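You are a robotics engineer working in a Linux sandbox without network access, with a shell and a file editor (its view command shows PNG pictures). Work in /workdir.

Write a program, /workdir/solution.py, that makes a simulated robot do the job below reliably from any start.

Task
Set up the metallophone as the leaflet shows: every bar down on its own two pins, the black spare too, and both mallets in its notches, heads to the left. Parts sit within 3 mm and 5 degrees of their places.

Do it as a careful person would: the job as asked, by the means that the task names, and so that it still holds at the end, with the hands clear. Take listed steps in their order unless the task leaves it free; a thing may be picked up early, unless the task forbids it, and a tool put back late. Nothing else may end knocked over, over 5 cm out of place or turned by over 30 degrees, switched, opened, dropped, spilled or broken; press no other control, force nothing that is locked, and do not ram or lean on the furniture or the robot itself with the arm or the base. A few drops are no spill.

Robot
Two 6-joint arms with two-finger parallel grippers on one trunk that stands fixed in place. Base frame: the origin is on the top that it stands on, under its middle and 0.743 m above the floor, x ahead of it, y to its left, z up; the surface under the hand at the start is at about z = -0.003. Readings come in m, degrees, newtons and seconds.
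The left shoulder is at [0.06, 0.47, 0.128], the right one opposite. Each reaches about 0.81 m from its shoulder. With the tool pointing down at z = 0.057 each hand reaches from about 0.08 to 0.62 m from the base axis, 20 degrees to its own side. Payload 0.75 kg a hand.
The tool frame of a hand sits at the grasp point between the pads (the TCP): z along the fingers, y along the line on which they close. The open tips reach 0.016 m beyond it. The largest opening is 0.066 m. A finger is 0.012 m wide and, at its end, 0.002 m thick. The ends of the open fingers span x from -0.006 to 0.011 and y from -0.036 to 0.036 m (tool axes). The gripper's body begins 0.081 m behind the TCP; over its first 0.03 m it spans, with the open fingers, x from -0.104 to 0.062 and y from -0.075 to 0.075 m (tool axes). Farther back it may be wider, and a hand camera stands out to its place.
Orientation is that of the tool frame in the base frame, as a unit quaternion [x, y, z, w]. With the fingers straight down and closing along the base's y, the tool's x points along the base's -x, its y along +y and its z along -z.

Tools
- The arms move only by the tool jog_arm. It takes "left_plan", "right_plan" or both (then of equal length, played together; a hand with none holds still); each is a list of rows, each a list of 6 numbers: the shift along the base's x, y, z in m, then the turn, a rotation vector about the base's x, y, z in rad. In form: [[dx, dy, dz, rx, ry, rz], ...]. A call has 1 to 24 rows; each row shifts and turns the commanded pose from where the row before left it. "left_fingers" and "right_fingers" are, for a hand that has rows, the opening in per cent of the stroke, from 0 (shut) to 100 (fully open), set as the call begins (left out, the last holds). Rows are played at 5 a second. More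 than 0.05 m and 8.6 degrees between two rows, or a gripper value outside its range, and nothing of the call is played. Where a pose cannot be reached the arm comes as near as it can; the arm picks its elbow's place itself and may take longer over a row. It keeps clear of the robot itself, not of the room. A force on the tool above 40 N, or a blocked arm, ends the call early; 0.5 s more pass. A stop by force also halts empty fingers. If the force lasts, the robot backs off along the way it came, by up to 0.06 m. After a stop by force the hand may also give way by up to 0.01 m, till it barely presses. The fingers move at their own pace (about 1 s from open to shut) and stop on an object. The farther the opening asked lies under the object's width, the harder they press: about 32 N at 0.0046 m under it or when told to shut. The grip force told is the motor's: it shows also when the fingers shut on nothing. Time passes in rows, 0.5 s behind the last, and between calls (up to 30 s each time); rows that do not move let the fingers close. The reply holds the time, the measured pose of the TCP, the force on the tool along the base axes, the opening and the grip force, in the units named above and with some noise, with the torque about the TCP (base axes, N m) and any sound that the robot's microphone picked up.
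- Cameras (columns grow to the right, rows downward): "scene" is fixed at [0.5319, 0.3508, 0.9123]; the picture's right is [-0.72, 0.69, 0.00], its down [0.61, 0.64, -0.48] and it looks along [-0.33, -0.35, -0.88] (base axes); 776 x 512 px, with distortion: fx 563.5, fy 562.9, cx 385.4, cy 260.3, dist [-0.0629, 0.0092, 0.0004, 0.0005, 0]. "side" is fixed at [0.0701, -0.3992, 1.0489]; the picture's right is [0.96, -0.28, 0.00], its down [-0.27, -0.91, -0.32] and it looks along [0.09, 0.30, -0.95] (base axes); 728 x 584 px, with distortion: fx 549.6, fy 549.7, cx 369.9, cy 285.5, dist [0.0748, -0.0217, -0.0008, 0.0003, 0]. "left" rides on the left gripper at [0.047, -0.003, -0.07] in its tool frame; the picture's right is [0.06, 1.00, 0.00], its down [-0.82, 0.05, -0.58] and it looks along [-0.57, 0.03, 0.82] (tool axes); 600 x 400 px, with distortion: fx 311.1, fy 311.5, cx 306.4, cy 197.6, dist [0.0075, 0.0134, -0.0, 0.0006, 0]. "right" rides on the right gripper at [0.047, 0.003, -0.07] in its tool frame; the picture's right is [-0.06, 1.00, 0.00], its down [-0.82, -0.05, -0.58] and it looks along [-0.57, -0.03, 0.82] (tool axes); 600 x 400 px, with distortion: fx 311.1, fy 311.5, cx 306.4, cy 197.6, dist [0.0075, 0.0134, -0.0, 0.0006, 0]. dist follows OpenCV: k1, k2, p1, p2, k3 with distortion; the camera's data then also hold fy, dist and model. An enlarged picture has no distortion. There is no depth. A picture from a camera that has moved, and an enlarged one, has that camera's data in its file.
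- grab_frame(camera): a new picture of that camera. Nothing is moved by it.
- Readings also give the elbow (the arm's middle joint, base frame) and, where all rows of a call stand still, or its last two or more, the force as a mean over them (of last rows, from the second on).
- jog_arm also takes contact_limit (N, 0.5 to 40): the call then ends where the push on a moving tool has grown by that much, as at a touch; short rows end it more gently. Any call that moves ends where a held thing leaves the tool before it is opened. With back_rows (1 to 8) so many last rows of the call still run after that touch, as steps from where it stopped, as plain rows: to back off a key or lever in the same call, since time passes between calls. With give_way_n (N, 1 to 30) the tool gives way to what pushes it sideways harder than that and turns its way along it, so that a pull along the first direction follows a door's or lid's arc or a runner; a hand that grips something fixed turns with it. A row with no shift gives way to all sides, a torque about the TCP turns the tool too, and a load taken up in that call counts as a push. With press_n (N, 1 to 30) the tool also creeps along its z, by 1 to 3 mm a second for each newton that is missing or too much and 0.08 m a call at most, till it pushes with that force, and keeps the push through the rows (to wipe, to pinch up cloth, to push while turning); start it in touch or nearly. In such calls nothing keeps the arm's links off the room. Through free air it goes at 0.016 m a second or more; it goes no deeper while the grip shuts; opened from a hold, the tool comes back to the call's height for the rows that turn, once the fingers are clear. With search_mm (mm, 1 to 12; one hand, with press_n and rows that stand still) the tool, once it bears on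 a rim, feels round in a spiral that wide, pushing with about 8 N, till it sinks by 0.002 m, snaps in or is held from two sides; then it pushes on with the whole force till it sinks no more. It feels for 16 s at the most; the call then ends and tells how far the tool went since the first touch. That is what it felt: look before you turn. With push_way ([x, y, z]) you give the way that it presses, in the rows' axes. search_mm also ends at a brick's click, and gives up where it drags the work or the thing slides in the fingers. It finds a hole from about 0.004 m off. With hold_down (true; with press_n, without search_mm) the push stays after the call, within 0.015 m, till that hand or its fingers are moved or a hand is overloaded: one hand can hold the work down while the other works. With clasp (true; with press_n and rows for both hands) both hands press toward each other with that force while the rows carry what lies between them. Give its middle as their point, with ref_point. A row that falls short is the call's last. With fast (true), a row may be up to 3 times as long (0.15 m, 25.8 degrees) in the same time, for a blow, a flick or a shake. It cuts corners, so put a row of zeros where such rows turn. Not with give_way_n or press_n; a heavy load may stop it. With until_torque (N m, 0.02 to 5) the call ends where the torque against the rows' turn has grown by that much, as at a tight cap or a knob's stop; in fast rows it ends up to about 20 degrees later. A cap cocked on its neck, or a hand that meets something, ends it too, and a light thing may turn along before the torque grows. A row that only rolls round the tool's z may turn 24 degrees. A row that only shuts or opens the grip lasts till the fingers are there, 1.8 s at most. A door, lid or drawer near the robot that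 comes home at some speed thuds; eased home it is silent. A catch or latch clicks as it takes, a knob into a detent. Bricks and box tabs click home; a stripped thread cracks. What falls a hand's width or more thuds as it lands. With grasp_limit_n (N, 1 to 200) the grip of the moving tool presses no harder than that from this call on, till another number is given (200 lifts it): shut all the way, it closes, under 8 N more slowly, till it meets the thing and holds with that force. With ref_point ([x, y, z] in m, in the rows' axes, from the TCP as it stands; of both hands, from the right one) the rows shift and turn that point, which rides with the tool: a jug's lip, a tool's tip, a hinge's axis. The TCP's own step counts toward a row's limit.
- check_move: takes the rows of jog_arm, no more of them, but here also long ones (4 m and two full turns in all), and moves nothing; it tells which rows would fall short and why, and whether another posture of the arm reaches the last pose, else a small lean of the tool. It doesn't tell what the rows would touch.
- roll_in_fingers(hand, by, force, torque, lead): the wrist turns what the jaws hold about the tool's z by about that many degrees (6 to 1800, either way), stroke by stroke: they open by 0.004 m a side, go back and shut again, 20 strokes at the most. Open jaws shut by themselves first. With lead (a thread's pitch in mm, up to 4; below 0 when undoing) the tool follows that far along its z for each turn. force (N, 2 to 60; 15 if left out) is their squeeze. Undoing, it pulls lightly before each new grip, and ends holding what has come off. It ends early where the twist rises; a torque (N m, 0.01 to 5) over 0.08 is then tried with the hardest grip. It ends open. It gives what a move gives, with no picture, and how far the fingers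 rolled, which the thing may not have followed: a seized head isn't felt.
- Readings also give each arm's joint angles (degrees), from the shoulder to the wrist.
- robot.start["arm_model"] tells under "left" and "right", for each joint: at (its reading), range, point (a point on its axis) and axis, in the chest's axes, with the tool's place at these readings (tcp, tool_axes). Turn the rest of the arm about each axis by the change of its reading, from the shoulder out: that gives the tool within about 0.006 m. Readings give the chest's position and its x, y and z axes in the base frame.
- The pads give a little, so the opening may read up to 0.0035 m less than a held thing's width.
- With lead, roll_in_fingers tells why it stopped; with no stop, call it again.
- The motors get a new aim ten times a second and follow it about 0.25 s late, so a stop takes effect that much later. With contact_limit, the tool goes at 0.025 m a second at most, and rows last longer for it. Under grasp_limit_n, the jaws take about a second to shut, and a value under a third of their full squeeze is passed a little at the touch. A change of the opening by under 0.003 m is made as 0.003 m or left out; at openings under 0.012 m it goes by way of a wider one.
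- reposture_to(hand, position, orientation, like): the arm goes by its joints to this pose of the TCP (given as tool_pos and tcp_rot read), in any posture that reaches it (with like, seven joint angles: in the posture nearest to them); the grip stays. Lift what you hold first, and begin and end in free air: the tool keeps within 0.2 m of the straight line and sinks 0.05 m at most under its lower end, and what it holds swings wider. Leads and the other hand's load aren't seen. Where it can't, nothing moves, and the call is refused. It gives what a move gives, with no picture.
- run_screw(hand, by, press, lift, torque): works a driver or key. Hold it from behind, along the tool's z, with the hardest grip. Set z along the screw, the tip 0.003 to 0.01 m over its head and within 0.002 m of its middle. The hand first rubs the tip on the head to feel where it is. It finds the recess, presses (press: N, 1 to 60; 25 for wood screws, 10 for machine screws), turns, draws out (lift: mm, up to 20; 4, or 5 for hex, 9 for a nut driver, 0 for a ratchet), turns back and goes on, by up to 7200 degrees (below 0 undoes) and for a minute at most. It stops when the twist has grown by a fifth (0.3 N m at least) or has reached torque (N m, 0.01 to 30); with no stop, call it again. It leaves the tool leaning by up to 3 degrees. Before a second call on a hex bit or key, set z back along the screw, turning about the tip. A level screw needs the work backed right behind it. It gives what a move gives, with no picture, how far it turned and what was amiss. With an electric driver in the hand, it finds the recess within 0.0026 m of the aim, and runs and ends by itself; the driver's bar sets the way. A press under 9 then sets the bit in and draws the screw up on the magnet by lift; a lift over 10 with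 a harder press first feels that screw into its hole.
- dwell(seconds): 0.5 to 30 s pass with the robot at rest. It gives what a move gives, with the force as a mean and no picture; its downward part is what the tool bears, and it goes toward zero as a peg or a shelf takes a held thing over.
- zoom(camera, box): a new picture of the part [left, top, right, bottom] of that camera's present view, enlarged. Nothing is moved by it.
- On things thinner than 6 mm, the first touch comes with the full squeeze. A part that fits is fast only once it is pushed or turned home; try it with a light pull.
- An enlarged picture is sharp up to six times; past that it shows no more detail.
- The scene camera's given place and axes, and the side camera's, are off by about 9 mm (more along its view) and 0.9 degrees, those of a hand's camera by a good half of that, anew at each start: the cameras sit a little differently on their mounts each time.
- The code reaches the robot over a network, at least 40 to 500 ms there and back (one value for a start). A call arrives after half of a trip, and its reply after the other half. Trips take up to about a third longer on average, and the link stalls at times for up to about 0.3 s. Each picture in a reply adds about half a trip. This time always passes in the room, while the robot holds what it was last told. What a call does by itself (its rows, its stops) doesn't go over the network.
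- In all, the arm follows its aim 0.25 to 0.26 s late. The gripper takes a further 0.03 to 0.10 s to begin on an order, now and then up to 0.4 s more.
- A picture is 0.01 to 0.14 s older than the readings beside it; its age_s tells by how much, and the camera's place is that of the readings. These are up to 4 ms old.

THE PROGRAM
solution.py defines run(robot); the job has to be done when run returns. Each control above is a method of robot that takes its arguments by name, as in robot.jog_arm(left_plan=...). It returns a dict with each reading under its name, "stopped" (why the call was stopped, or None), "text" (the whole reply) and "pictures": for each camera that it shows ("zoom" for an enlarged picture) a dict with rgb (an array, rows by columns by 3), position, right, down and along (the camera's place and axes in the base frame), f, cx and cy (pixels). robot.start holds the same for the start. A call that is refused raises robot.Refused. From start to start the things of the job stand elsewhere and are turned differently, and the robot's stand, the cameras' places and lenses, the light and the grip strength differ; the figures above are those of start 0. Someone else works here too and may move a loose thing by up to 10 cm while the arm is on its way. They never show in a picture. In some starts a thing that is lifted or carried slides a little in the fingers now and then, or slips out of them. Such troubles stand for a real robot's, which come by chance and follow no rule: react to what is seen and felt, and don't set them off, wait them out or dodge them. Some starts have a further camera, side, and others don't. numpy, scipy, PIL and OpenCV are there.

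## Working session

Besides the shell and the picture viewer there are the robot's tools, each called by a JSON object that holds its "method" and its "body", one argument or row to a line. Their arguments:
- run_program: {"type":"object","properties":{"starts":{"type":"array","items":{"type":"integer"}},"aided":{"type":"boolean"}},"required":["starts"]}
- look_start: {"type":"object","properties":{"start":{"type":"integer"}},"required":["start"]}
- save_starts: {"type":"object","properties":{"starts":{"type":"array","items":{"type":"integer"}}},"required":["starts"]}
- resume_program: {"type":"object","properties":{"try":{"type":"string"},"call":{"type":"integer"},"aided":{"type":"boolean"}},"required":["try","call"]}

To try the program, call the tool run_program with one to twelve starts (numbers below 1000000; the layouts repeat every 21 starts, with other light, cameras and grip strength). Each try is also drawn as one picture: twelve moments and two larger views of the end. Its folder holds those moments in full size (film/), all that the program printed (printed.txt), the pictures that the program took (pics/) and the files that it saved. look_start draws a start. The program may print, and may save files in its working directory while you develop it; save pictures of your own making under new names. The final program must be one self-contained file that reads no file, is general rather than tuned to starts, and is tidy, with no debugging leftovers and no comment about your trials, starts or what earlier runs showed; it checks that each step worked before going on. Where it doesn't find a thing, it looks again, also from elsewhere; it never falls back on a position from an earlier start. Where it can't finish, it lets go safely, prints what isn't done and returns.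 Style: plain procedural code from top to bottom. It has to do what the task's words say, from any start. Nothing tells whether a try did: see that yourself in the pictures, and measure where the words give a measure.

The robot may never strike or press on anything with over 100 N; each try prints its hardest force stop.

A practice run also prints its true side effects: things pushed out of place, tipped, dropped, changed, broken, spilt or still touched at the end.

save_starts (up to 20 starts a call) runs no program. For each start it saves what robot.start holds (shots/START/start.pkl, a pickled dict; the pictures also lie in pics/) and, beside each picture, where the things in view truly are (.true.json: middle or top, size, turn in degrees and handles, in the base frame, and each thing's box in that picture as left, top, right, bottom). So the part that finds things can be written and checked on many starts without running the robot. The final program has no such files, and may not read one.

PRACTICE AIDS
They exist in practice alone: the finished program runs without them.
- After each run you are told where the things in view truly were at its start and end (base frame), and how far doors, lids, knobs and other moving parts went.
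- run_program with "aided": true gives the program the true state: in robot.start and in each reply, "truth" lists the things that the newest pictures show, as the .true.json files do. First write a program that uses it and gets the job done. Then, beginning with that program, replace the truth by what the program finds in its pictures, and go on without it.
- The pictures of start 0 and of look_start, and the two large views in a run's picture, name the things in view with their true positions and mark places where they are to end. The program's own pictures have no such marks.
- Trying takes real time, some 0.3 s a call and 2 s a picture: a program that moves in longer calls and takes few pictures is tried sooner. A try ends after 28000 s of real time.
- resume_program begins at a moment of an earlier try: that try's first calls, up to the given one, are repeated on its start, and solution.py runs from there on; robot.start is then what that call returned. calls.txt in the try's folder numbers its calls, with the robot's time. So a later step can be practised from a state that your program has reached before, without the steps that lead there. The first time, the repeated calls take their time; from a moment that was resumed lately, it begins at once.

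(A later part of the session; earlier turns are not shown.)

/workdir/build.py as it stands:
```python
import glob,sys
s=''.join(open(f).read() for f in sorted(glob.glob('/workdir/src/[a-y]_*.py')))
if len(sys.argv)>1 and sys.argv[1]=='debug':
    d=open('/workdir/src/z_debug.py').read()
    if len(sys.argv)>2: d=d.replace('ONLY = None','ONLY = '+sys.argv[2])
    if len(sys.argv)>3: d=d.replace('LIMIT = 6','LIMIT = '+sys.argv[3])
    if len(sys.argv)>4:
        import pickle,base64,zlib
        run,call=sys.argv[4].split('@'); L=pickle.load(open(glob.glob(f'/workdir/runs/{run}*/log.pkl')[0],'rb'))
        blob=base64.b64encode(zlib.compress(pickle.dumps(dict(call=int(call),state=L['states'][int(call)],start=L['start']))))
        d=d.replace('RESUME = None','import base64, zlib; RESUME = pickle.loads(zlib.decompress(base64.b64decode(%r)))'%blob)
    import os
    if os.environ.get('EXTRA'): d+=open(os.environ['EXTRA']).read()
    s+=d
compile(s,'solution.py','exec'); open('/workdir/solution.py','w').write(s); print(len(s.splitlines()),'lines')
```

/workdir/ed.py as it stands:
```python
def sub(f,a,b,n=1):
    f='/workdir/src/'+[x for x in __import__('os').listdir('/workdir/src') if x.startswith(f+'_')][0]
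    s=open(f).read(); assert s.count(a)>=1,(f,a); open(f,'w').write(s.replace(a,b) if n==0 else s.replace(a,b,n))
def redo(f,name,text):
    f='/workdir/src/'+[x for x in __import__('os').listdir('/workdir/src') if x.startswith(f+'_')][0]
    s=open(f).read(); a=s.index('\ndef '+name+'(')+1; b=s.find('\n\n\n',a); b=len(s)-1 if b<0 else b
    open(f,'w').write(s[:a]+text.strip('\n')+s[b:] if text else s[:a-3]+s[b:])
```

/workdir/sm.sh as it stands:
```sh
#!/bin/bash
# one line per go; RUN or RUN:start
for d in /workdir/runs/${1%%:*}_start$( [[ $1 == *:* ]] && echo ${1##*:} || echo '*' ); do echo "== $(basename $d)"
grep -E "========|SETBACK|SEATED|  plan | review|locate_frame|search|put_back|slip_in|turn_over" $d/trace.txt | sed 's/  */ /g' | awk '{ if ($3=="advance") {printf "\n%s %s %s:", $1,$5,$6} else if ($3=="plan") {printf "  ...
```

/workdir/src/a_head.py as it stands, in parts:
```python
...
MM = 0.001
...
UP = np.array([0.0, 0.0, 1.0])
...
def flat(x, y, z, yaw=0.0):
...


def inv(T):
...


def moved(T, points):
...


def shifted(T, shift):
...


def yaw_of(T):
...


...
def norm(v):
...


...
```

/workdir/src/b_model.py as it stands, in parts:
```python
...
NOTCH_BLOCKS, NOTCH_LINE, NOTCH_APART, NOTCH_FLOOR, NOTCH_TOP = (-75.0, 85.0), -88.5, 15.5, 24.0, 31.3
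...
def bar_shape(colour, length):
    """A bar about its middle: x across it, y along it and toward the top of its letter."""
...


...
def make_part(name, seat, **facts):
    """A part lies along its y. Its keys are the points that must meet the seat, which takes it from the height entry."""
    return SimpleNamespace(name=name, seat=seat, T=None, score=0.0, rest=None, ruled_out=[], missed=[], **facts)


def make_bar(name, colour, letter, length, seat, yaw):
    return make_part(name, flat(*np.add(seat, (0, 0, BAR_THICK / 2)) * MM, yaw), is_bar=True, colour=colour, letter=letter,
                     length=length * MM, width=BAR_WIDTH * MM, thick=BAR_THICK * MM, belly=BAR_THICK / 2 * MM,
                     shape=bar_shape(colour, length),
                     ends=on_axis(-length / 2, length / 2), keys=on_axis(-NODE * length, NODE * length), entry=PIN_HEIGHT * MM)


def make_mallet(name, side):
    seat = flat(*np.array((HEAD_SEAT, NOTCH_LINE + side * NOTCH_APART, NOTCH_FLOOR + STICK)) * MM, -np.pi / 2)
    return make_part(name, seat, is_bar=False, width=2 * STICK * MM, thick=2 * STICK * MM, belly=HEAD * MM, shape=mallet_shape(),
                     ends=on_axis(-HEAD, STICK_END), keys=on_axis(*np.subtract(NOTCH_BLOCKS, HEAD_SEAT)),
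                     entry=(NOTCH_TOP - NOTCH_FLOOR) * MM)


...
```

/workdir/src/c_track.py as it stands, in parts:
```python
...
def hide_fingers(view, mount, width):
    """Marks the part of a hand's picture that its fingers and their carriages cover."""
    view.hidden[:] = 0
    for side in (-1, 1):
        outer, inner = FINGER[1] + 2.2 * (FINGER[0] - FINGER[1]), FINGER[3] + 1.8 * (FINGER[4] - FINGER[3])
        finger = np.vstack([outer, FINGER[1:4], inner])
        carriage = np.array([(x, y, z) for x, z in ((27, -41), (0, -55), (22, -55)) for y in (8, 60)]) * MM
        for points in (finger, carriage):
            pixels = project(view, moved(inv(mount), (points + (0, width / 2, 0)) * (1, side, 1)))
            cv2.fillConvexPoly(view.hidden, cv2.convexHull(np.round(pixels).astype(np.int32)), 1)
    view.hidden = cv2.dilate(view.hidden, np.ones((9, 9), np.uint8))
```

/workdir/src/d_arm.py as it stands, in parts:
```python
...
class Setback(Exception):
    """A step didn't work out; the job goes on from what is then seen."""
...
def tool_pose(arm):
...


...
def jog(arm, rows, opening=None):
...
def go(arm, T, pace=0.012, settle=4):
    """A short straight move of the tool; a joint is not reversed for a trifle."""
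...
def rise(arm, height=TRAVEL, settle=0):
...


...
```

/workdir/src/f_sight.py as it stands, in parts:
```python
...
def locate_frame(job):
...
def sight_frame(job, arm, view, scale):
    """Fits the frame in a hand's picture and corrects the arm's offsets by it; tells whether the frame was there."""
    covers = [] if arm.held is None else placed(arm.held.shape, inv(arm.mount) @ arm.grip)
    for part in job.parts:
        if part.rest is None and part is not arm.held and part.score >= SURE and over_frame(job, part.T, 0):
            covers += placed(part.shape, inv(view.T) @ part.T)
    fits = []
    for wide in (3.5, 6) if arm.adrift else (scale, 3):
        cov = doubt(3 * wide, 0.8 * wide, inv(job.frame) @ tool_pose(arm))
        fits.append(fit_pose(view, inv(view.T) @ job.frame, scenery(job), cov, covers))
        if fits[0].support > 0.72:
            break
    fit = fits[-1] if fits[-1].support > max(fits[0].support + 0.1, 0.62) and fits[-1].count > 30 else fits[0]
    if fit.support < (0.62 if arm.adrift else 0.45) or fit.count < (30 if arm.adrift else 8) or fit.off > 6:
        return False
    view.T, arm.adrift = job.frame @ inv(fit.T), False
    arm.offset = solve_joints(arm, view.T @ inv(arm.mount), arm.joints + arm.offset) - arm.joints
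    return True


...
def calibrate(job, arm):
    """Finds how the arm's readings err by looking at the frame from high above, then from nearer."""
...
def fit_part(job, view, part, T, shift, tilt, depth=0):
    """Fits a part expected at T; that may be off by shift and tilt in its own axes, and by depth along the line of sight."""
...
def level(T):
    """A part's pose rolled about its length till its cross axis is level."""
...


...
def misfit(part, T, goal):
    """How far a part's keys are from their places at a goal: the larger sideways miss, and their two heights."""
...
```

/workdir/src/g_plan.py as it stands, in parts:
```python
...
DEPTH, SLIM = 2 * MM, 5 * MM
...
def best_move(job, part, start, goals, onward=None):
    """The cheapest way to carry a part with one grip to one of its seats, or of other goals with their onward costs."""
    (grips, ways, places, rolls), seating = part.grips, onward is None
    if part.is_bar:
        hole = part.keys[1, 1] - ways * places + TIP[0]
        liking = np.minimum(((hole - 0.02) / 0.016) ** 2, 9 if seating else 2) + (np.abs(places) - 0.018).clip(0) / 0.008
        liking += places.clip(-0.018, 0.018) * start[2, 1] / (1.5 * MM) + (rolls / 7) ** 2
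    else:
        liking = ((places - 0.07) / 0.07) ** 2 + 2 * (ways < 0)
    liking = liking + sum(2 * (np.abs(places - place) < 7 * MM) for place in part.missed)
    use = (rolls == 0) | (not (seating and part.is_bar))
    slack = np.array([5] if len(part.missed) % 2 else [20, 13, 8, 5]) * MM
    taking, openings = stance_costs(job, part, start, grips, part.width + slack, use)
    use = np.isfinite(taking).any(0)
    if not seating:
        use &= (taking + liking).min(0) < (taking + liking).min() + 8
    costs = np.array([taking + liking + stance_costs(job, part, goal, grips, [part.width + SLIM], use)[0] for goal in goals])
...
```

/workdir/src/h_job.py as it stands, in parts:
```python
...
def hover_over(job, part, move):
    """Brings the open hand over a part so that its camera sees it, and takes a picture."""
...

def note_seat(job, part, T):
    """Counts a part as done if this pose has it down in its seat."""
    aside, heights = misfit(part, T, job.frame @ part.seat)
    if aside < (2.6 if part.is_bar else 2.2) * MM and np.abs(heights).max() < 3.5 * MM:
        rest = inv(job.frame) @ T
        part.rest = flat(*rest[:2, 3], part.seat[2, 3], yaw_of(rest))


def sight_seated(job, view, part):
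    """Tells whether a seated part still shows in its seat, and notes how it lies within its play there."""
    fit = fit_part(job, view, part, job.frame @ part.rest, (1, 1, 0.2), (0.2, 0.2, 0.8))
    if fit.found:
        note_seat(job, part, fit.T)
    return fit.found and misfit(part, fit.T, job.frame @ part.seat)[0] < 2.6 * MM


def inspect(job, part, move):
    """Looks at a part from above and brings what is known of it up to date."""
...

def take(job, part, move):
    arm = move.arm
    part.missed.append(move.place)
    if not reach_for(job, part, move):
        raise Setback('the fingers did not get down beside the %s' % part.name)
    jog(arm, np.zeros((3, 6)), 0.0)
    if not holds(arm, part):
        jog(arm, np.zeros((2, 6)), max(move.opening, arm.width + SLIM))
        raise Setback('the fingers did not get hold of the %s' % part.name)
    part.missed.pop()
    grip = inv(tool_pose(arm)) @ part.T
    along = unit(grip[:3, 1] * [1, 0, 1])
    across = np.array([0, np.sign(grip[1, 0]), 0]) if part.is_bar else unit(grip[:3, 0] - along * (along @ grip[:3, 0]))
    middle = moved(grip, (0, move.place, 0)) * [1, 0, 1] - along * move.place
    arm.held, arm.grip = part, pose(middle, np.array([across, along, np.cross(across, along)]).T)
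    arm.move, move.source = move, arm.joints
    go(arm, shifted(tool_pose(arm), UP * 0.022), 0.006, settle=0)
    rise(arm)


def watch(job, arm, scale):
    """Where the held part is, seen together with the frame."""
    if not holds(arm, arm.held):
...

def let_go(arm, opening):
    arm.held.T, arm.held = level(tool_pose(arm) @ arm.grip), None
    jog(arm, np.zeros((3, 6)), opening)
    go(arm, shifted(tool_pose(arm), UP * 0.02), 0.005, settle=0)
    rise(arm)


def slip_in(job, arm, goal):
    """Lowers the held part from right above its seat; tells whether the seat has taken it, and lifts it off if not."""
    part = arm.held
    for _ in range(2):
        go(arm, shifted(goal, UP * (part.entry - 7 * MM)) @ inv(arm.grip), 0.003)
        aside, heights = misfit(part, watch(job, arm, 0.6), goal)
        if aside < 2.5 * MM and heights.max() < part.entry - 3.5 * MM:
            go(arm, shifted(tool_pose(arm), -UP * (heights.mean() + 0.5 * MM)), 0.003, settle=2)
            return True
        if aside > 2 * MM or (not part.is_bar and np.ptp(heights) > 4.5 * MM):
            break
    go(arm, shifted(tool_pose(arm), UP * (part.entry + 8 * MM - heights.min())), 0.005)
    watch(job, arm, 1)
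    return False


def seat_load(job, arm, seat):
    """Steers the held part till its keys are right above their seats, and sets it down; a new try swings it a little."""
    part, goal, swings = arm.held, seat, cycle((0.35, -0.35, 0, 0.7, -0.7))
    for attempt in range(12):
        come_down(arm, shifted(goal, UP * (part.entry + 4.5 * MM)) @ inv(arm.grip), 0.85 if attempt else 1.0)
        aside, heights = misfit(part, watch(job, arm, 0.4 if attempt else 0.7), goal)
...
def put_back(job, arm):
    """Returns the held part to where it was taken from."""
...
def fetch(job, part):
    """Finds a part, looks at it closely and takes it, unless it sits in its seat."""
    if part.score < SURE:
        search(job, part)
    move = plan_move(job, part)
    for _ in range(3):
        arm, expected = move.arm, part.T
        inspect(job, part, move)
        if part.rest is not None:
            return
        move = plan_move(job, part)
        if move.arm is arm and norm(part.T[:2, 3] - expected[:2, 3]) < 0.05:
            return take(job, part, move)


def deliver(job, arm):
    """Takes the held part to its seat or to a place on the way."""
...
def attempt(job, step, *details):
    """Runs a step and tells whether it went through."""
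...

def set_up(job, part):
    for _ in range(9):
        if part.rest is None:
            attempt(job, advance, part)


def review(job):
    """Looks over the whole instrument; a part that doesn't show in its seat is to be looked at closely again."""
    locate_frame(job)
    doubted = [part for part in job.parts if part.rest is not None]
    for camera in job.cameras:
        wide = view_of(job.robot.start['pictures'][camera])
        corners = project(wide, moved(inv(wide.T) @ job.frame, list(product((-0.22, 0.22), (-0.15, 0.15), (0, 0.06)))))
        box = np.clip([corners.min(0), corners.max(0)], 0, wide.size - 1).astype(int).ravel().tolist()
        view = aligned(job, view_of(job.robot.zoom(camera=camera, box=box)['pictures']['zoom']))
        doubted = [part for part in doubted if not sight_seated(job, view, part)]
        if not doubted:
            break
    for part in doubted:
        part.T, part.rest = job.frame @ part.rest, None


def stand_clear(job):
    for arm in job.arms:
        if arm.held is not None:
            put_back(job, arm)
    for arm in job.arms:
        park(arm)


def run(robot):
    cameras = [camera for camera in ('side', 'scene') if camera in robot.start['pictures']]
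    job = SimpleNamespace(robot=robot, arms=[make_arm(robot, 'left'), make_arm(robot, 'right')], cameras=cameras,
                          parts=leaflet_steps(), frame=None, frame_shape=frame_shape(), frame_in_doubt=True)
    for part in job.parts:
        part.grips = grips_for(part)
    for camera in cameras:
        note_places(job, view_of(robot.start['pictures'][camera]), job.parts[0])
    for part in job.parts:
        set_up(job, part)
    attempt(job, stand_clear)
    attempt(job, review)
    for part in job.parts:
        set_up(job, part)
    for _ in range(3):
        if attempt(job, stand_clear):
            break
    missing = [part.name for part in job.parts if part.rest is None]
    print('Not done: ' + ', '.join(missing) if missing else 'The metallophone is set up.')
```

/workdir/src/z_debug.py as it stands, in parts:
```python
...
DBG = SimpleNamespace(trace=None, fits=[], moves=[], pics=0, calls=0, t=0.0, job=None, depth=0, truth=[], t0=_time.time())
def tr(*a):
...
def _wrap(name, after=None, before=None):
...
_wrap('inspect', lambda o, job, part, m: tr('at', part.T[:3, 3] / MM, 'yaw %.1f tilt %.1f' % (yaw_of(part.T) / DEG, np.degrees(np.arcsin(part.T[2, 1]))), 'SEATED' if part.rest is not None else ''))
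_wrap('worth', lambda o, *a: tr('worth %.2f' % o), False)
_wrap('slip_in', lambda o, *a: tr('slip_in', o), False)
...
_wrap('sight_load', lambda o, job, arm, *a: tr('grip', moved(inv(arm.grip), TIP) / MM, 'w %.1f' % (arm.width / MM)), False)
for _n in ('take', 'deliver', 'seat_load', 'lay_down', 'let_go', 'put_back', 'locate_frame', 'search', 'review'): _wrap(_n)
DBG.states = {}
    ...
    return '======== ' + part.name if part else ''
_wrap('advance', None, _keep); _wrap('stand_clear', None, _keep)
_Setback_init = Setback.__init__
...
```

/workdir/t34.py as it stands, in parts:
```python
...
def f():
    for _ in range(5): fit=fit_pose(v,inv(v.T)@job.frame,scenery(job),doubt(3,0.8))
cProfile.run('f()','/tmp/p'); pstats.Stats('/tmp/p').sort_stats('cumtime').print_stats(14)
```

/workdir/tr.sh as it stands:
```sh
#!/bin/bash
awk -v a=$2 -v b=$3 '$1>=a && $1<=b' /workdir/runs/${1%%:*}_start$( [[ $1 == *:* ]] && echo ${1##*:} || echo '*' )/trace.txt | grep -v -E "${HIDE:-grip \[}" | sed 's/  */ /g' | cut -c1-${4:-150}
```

View /workdir/m0.png

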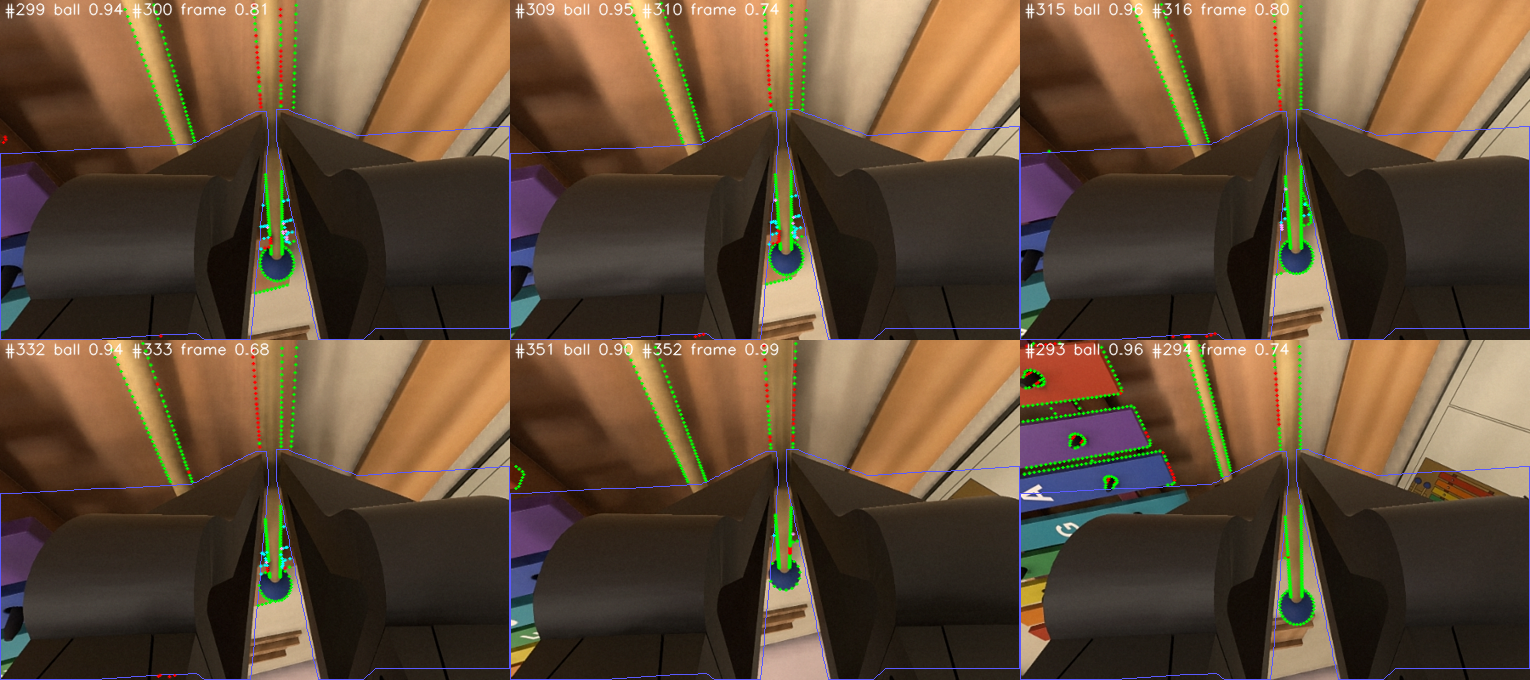

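```bash
cd /workdir && python3 - <<'E'
from ed import *
sub('c',"((27, -41), (0, -55), (22, -55))","((27, -41), (0, -55), (22, -55), (0, -80))")
sub('b','''    """A part lies along its y. Its keys are the points that must meet the seat, which takes it from the height entry."""
''','''    """A part lies along its y. Its keys are the points that must meet the seat, which takes it from the height entry.

    play is how far across and along a seated part may seem to be from the middle of its seat.
    """
''')
sub('b',"ruled_out=[], missed=[], **facts)","ruled_out=[], missed=[], goes=0, **facts)")
sub('b',"""                     shape=bar_shape(colour, length),
""","""                     shape=bar_shape(colour, length), play=(2.6 * MM, 2.6 * MM),
""")
sub('b',"entry=(NOTCH_TOP - NOTCH_FLOOR) * MM)","entry=(NOTCH_TOP - NOTCH_FLOOR) * MM, play=(2 * MM, 0.02))")
sub('f',"fit.count < (30 if arm.adrift else 8)","fit.count < 30 * arm.adrift")
sub('g',"liking = ((places - 0.07) / 0.07) ** 2 + 2 * (ways < 0)","liking = ((places - 0.11) / 0.05) ** 2 + 4 * (ways < 0)")
redo('h','note_seat','''
def note_seat(job, part, T):
    """Counts a part as seated if this pose has it down in its seat, and tells whether it does."""
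    miss = moved(inv(job.frame @ part.seat) @ T, part.keys) - part.keys
    seated = norm(miss[:, :2] / part.play).max() < 1 and np.abs(miss[:, 2]).max() < 3.5 * MM
    if seated:
        rest = inv(job.frame) @ T
        part.rest = flat(*rest[:2, 3], part.seat[2, 3], yaw_of(rest))
    return seated
''')
redo('h','sight_seated','''
def sight_seated(job, view, part):
    """Tells whether a seated part still shows in its seat, and notes how it lies within its play there."""
    fit = fit_part(job, view, part, job.frame @ part.rest, (1, 1 if part.is_bar else 2.5, 0.2), (0.2, 0.2, 0.8))
    return fit.found and note_seat(job, part, fit.T)
''')
sub('h',"""def take(job, part, move):
    arm = move.arm
""",'''def grasp(job, part, move):
    """Shuts the fingers on a part, which they turn square to themselves."""
    arm, job.touched = move.arm, True
''')
sub('h',"""    arm.move, move.source = move, arm.joints
    go(arm, shifted(tool_pose(arm), UP * 0.022), 0.006, settle=0)
    rise(arm)
""","""    arm.move, move.source = move, arm.joints


def draw_up(arm):
    go(arm, shifted(tool_pose(arm), UP * 0.021), 0.005, settle=0)
    rise(arm)
""")
redo('h','let_go','''
def let_go(arm, opening):
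    part, arm.held = arm.held, None
    part.T = level(tool_pose(arm) @ arm.grip)
    arm.move.grip = inv(part.T) @ tool_pose(arm)
    jog(arm, np.zeros((3, 6)), opening)
    draw_up(arm)
''')
redo('h','slip_in','''
def slip_in(job, arm, goal):
    """Lowers the held part from right above its seat; tells whether the seat has taken it, and lifts it off if not.

    A round stick that is well past the corner of its notch drops in by itself.
    """
    part = arm.held
    for _ in range(2):
        go(arm, shifted(goal, UP * (part.entry - 7 * MM)) @ inv(arm.grip), 0.003)
        aside, heights = misfit(part, watch(job, arm, 0.6), goal)
        if aside < 2.5 * MM and heights.max() < part.entry - 3.5 * MM:
            go(arm, shifted(tool_pose(arm), -UP * (heights.mean() + 0.5 * MM)), 0.003, settle=2)
            return True
        if not part.is_bar and aside < 3.5 * MM and heights.min() < 2.5 * MM and heights.max() < 5.7 * MM:
            return True
        if aside > 2 * MM or (not part.is_bar and np.ptp(heights) > 4.5 * MM):
            break
    go(arm, shifted(tool_pose(arm), UP * (part.entry + 8 * MM - heights.min())), 0.005)
    watch(job, arm, 1)
    return False
''')
sub('h',"""            return take(job, part, move)
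""","""            grasp(job, part, move)
            return draw_up(arm)
""")
redo('h','set_up','''
def set_up(job, part):
    for _ in range(9):
        if part.rest is None and part.goes < 20:
            part.goes += 1
            attempt(job, advance, part)


def centre(job, part):
    """Draws a mallet that lies in its notches along them to its place."""
    along = job.frame[:3, 0]
    shift, part.T = (part.seat - part.rest)[0, 3], job.frame @ part.rest
    move = best_move(job, part, part.T, [part.T])
    if move is None:
        raise Setback('the %s is out of reach' % part.name)
    arm, part.rest = move.arm, None
    get_ready(job, part)
    hover_over(job, part, move)
    grasp(job, part, move)
    goal = shifted(tool_pose(arm), shift * along + 1.5 * MM * UP)
    for _ in range(5):
        go(arm, goal, 0.002)
        if abs((goal - tool_pose(arm))[:3, 3] @ along) < 0.6 * MM:
            break
    let_go(arm, part.width + SLIM)
    inspect(job, part, move)


def off_centre(part, limit):
    return not part.is_bar and part.rest is not None and abs((part.seat - part.rest)[0, 3]) > limit
''')
redo('h','advance','''
def get_ready(job, part):
    """Frees the hands of other parts and of a grip that has failed twice, and settles where the frame and the arms are."""
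    for arm in job.arms:
        if arm.held is not None and (arm.held is not part or arm.move.tries >= 2):
            put_back(job, arm)
    if job.frame_in_doubt:
        locate_frame(job)
    for arm in job.arms:
        if arm.adrift:
            calibrate(job, arm)


def advance(job, part):
    """One go at a part, from whatever state the last one has left."""
    get_ready(job, part)
    if all(arm.held is None for arm in job.arms):
        fetch(job, part)
    for arm in job.arms:
        if arm.held is part:
            arm.move.tries += 1
            deliver(job, arm)
''')
sub('h',"""    attempt(job, stand_clear)
    attempt(job, review)
    for part in job.parts:
        set_up(job, part)
""","""    for _ in range(5):
        attempt(job, stand_clear)
        job.touched = not attempt(job, review)
        for part in job.parts:
            set_up(job, part)
            if off_centre(part, 1.6 * MM):
                attempt(job, centre, part)
                set_up(job, part)
        if not job.touched:
            break
""")
sub('h',"if part.rest is None]\n    print","if part.rest is None or off_centre(part, 3 * MM)]\n    print")
sub('h',"frame_in_doubt=True)","frame_in_doubt=True, touched=False)")
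sub('z',"('take', 'deliver',","('grasp', 'deliver',")
sub('z',"_wrap('worth',","_wrap('note_seat', lambda o, job, part, T: tr('seat?', part.name, o, ((moved(inv(job.frame @ part.seat) @ T, part.keys) - part.keys) / MM).ravel()), False)\n_wrap('worth',")
sub('z',"_wrap('advance', None, _keep);","_wrap('advance', None, _keep); _wrap('centre', None, _keep);")
E
sed -i 's/if ($3=="advance")/if ($3=="centre") {printf "\\n%s CENTRE %s:", $1,$5} else if ($3=="advance")/' sm.sh; grep -n "advance ======== second mallet" runs/024_start2[45]/trace.txt | head -20 | cut -c1-80; python3 build.py debug None 12 024_start24@482
```

```text
runs/024_start24/trace.txt:1131: 482 1178.2  advance ======== second mallet
runs/024_start24/trace.txt:1170: 503 1231.3  advance ======== second mallet
runs/024_start24/trace.txt:1208: 524 1284.8  advance ======== second mallet
runs/024_start24/trace.txt:1284: 569 1405.0  advance ======== second mallet
runs/024_start24/trace.txt:1323: 590 1460.8  advance ======== second mallet
runs/024_start24/trace.txt:1426: 643 1598.0  advance ======== second mallet
runs/024_start24/trace.txt:1496: 672 1659.8  advance ======== second mallet
runs/024_start24/trace.txt:1568: 701 1723.0  advance ======== second mallet
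runs/024_start24/trace.txt:1635: 728 1781.0  advance ======== second mallet
runs/024_start24/trace.txt:1754: 758 1843.1  advance ======== second mallet
runs/024_start25/trace.txt:1124: 502 1275.0  advance ======== second mallet
runs/024_start25/trace.txt:1290: 571 1445.2  advance ======== second mallet
runs/024_start25/trace.txt:1357: 604 1533.5  advance ======== second mallet
1845 lines
```

```bash
cd /workdir && python3 - <<'E'
from ed import *
sub('h',"""    arm, part.rest = move.arm, None
    get_ready(job, part)
""","""    arm, part.rest = move.arm, None
""")
sub('h',"""    along = job.frame[:3, 0]
    shift, part.T = (part.seat - part.rest)[0, 3], job.frame @ part.rest
""","""    get_ready(job, part)
    along, shift, part.T = job.frame[:3, 0], (part.seat - part.rest)[0, 3], job.frame @ part.rest
""")
E
python3 build.py debug None 12 024_start24@482
```

```text
1844 lines
```

{"method": "resume_program", "body": {
  "try": "024_start24",
  "call": 482
}}

```text
start 24: the program ran to its end; ended at 1388 s after 88 calls; force stops 0; side effects: none; picture: runs/025_start24/film.png
truly, at the start (base frame, m): metallophone frame middle [0.244, 0.012, 0.02], turned 91.0 degrees; long red bar middle [0.415, 0.34, 0.01], turned 12.0 degrees; long orange bar middle [0.273, -0.321, 0.01], turned 3.0 degrees; long yellow bar middle [0.547, 0.369, 0.01], turned 12.0 degrees; long green bar middle [0.453, -0.313, 0.01], turned 3.0 degrees; long teal bar middle [0.327, 0.321, 0.01], turned 12.0 degrees; long blue bar middle [0.363, -0.317, 0.01], turned 3.0 degrees; long purple bar middle [0.591, 0.379, 0.01], turned 12.0 degrees; short red bar middle [0.408, -0.315, 0.01], turned 3.0 degrees; short orange bar middle [0.459, 0.35, 0.01], turned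 12.0 degrees; short yellow bar middle [0.228, -0.323, 0.01], turned 3.0 degrees; short green bar middle [0.498, -0.311, 0.01], turned 3.0 degrees; short teal bar middle [0.371, 0.33, 0.01], turned 12.0 degrees; short blue bar middle [0.345, -0.406, -0.003], turned 17.0 degrees; spare black bar middle [0.503, 0.359, 0.01], turned 12.0 degrees; ball mallet middle [0.482, 0.081, 0.013], turned -93.0 degrees
truly, at the end (base frame, m): metallophone frame middle [0.244, 0.011, 0.02], turned 91.0 degrees; long red bar middle [0.218, -0.152, 0.038], turned 91.0 degrees; long orange bar middle [0.217, -0.125, 0.038], turned 91.0 degrees; long yellow bar middle [0.217, -0.098, 0.038], turned 91.0 degrees; long green bar middle [0.219, -0.071, 0.038], turned 91.0 degrees; long teal bar middle [0.217, -0.044, 0.038], turned 91.0 degrees; long blue bar middle [0.216, -0.017, 0.038], turned 91.0 degrees; long purple bar middle [0.217, 0.01, 0.038], turned 91.0 degrees; short red bar middle [0.215, 0.037, 0.038], turned 91.0 degrees; short orange bar middle [0.215, 0.064, 0.038], turned 91.0 degrees; short yellow bar middle [0.215, 0.091, 0.038], turned 91.0 degrees; short green bar middle [0.216, 0.118, 0.038], turned 90.0 degrees; short teal bar middle [0.215, 0.145, 0.038], turned 91.0 degrees; short blue bar middle [0.213, 0.173, 0.038], turned 90.0 degrees; spare black bar middle [0.137, 0.123, 0.018], turned 1.0 degrees; ball mallet middle [0.316, 0.013, 0.02], turned 91.0 degrees
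The metallophone is set up.
setbacks 0 calls 570 pics 30 robot time 1384 real 1204
```

```bash
cd /workdir; ./sm.sh 025 all; echo; HIDE="spot|worth|grip |fit#|bar True|travel|down " ./tr.sh 025 500 570 110 | awk '{$2="";print}' | paste - -
```

```text
== 025_start24

482 second mallet: L+ L+ inT
507 second mallet: L+ L+ inT
532 second mallet: L+ OK review locate_frame
537 CENTRE second: OK review locate_frame
500  go l [353.5 14.2 36.2] left [ 0.3 -1.3 -0.3] [-0. 0.1 0.1] w 5.3	501  misfit 1.16 [0.3 0.8]
502  go l [353.4 13. 35.2] left [ 0.2 -0.1 0.8] [-0.2 0.1 -0.1] w 5.3	502  slip_in True
502  let_go	504  go l [353.7 12.6 57.1] left [-1.5 0. -1.9] [-0. 0.3 0.3] w 11.2
505  go l [352.2 12.6 104. ] left [ 0.2 -1.1 1.8] [-0. 0. -0.2] w 11.2	505  inspect
507  misfit 1.19 [0.2 0.4]	507  seat? second mallet False [-1. 1.7 -0.1 -2.2 1.7 0. ]
507  seat? first mallet True [-0.8 0.2 -0. -0.9 0.2 0. ]	507  at [353.9 -82.5 27.3] yaw 1.1 tilt 0.0
507  advance ======== second mallet	507  plan left cost 0.8 way 1 place 104 open 27 lean 0 seat
507  inspect	509  misfit 2.81 [-0.1 0. ]
509  seat? second mallet False [-1.2 1.6 -0.1 -2.2 1.6 0. ]	509  seat? first mallet True [-1. 0.3 -0. -0.9 0.3 0. ]
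509  at [353.8 -82.6 27.2] yaw 1.0 tilt 0.0	509  plan left cost 0.8 way 1 place 104 open 27 lean 0 seat
509  grasp	513  tip [ -5.9 103.3 15.1] True
514  go l [356.6 17.1 37.3] left [1. 1.9 1.2] [-0.1 -0.1 0.1] w 26.9	515  tip [ 0.6 106.8 -3.7] True
517  go l [357.7 20.2 56.4] left [ 0.9 -1. 1.1] [-0. 0. -0.1] w 5.3	518  go l [358.6 19.2 108.7] left [-0.8 0.4 1.1] [-0. 0. -0.2] w 5.3
518  deliver	520  seat_load
522  misfit 3.36 [10.5 12.1]	524  misfit 1.18 [11.9 12.3]
525  go l [353.4 22.5 36.8] left [-0.6 -0.5 0.6] [-0. 0.1 -0.1] w 5.3	526  misfit 0.75 [1.3 1.5]
527  go l [352.9 22.1 35.9] left [-0.5 0.3 -0.4] [-0.1 0.1 -0. ] w 5.3	527  slip_in True
527  let_go	529  go l [351.7 22.3 55.2] left [-0. -0.7 0.3] [ 0.3 0.4 -0.1] w 11.2
530  go l [351.7 21.6 104. ] left [ 0. -0.8 1.2] [-0.1 -0.1 -0.1] w 11.2	530  inspect
532  misfit 1.20 [-0.8 -0.9]	532  seat? second mallet False [-1.7 3.4 -0.1 -2.4 3.4 0. ]
532  seat? first mallet True [-1. 0.3 -0. -1. 0.3 0. ]	532  at [353.2 -80.9 27.2] yaw 0.9 tilt 0.0
532  advance ======== second mallet	532  plan left cost 0.8 way 1 place 104 open 27 lean 0 seat
532  inspect	534  misfit 4.11 [-0.1 0. ]
534  seat? second mallet True [-1.4 3. -0.1 -1.7 3. 0. ]	534  seat? first mallet True [-0.8 0.2 -0. -0.5 0.2 -0. ]
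534  at [353.3 -81.2 27.2] yaw 0.7 tilt 0.0 SEATED	534  stand_clear
535  review	535  locate_frame
537  seat? first mallet True [-0.6 -0.5 0. -0.1 -0.5 -0. ]	537  seat? second mallet True [-1.1 1.8 0. -0.9 1.8 -0. ]
537  centre ======== second mallet	537  calibrate
543  mount [ 1.3 2.8 -12.2] offset [-1.5 -2.9 2.5 0.7 0.4 -2.2]	543  calibrate
550  mount [ 1.2 -3.7 -5. ] offset [ 0.9 3.3 -6.2 -2.5 3.9 1. ]	553  grasp
557  tip [ -3.7 103.1 13.1] True	558  go l [352.7 18.8 38.3] left [2.5 0.4 1.5] [-0. 0.2 -0. ] w 26.9
559  tip [ 2.2 105.2 -3.8] True	561  go l [354.7 16.8 40.8] left [ 0.1 1.9 -1.5] [-0.1 0.1 0. ] w 5.3
562  go l [354.7 16.8 40.8] left [-0.8 -0.1 1.2] [-0.2 -0. -0.2] w 5.3	562  let_go
564  go l [353.4 16.8 63. ] left [-0.6 -1.2 -1.5] [-0. 0. 0.3] w 11.2	565  go l [352.8 15.5 104. ] left [-0.4 0.3 1. ] [-0.2 -0.2 -0.1] w 11.2
565  inspect	567  misfit 4.14 [3.9 2.2]
567  seat? second mallet True [-0.7 1.2 -0.1 -1.2 1.2 0. ]	567  seat? first mallet True [-0.9 0.2 -0. -1.3 0.2 0. ]
567  at [350.7 -82.2 27.3] yaw 0.7 tilt 0.0 SEATED	567  stand_clear
568  review	568  locate_frame
570  seat? first mallet True [-0.7 -0.5 0. -0.3 -0.5 -0. ]	570  seat? second mallet True [-0.4 0. 0. 0.3 0. -0. ]
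570  stand_clear	
```

```bash
cd /workdir && python3 - <<'E'
from ed import *
sub('b',"play=(2 * MM, 0.02)","play=(2.7 * MM, 0.02)")
E
cat > x_drop.py <<'E'

_play_rows = play_rows
DBG.rng = None; DBG.dropped = {}
def play_rows(arm, rows, settle, opening=None):
    if DBG.rng is None: DBG.rng = np.random.default_rng(int(abs(arm.told_mount[0, 3] + arm.joints.sum()) * 1e6) + SEED)
    if arm.held is not None and sys._getframe(1).f_code.co_name == 'travel' and arm.held.name not in DBG.dropped and len(rows) > 6:
        DBG.dropped[arm.held.name] = 1
        if DBG.rng.random() < CHANCE or arm.held.name == 'short blue bar':
            k = int(DBG.rng.integers(1, len(rows) - 3))
            _play_rows(arm, rows[:k], 0); tr('DROP', arm.held.name, tool_pose(arm)[:3, 3] / MM)
            jog(arm, rows[k:k + 4], arm.held.width + 0.004); jog(arm, np.zeros((2, 6)), 0.0); arm.side = np.zeros(6)
            DBG.setbacks = getattr(DBG, 'setbacks', 0) - 1
            raise Setback('the DROP')
    _play_rows(arm, rows, settle, opening)
SEED, CHANCE = 0, 0.5
_advance2 = advance
def advance(job, part):
    if part.goes > 6: part.goes = 20; return
    _advance2(job, part)
E
EXTRA=x_drop.py python3 build.py debug None 25
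```

```text
1863 lines
```

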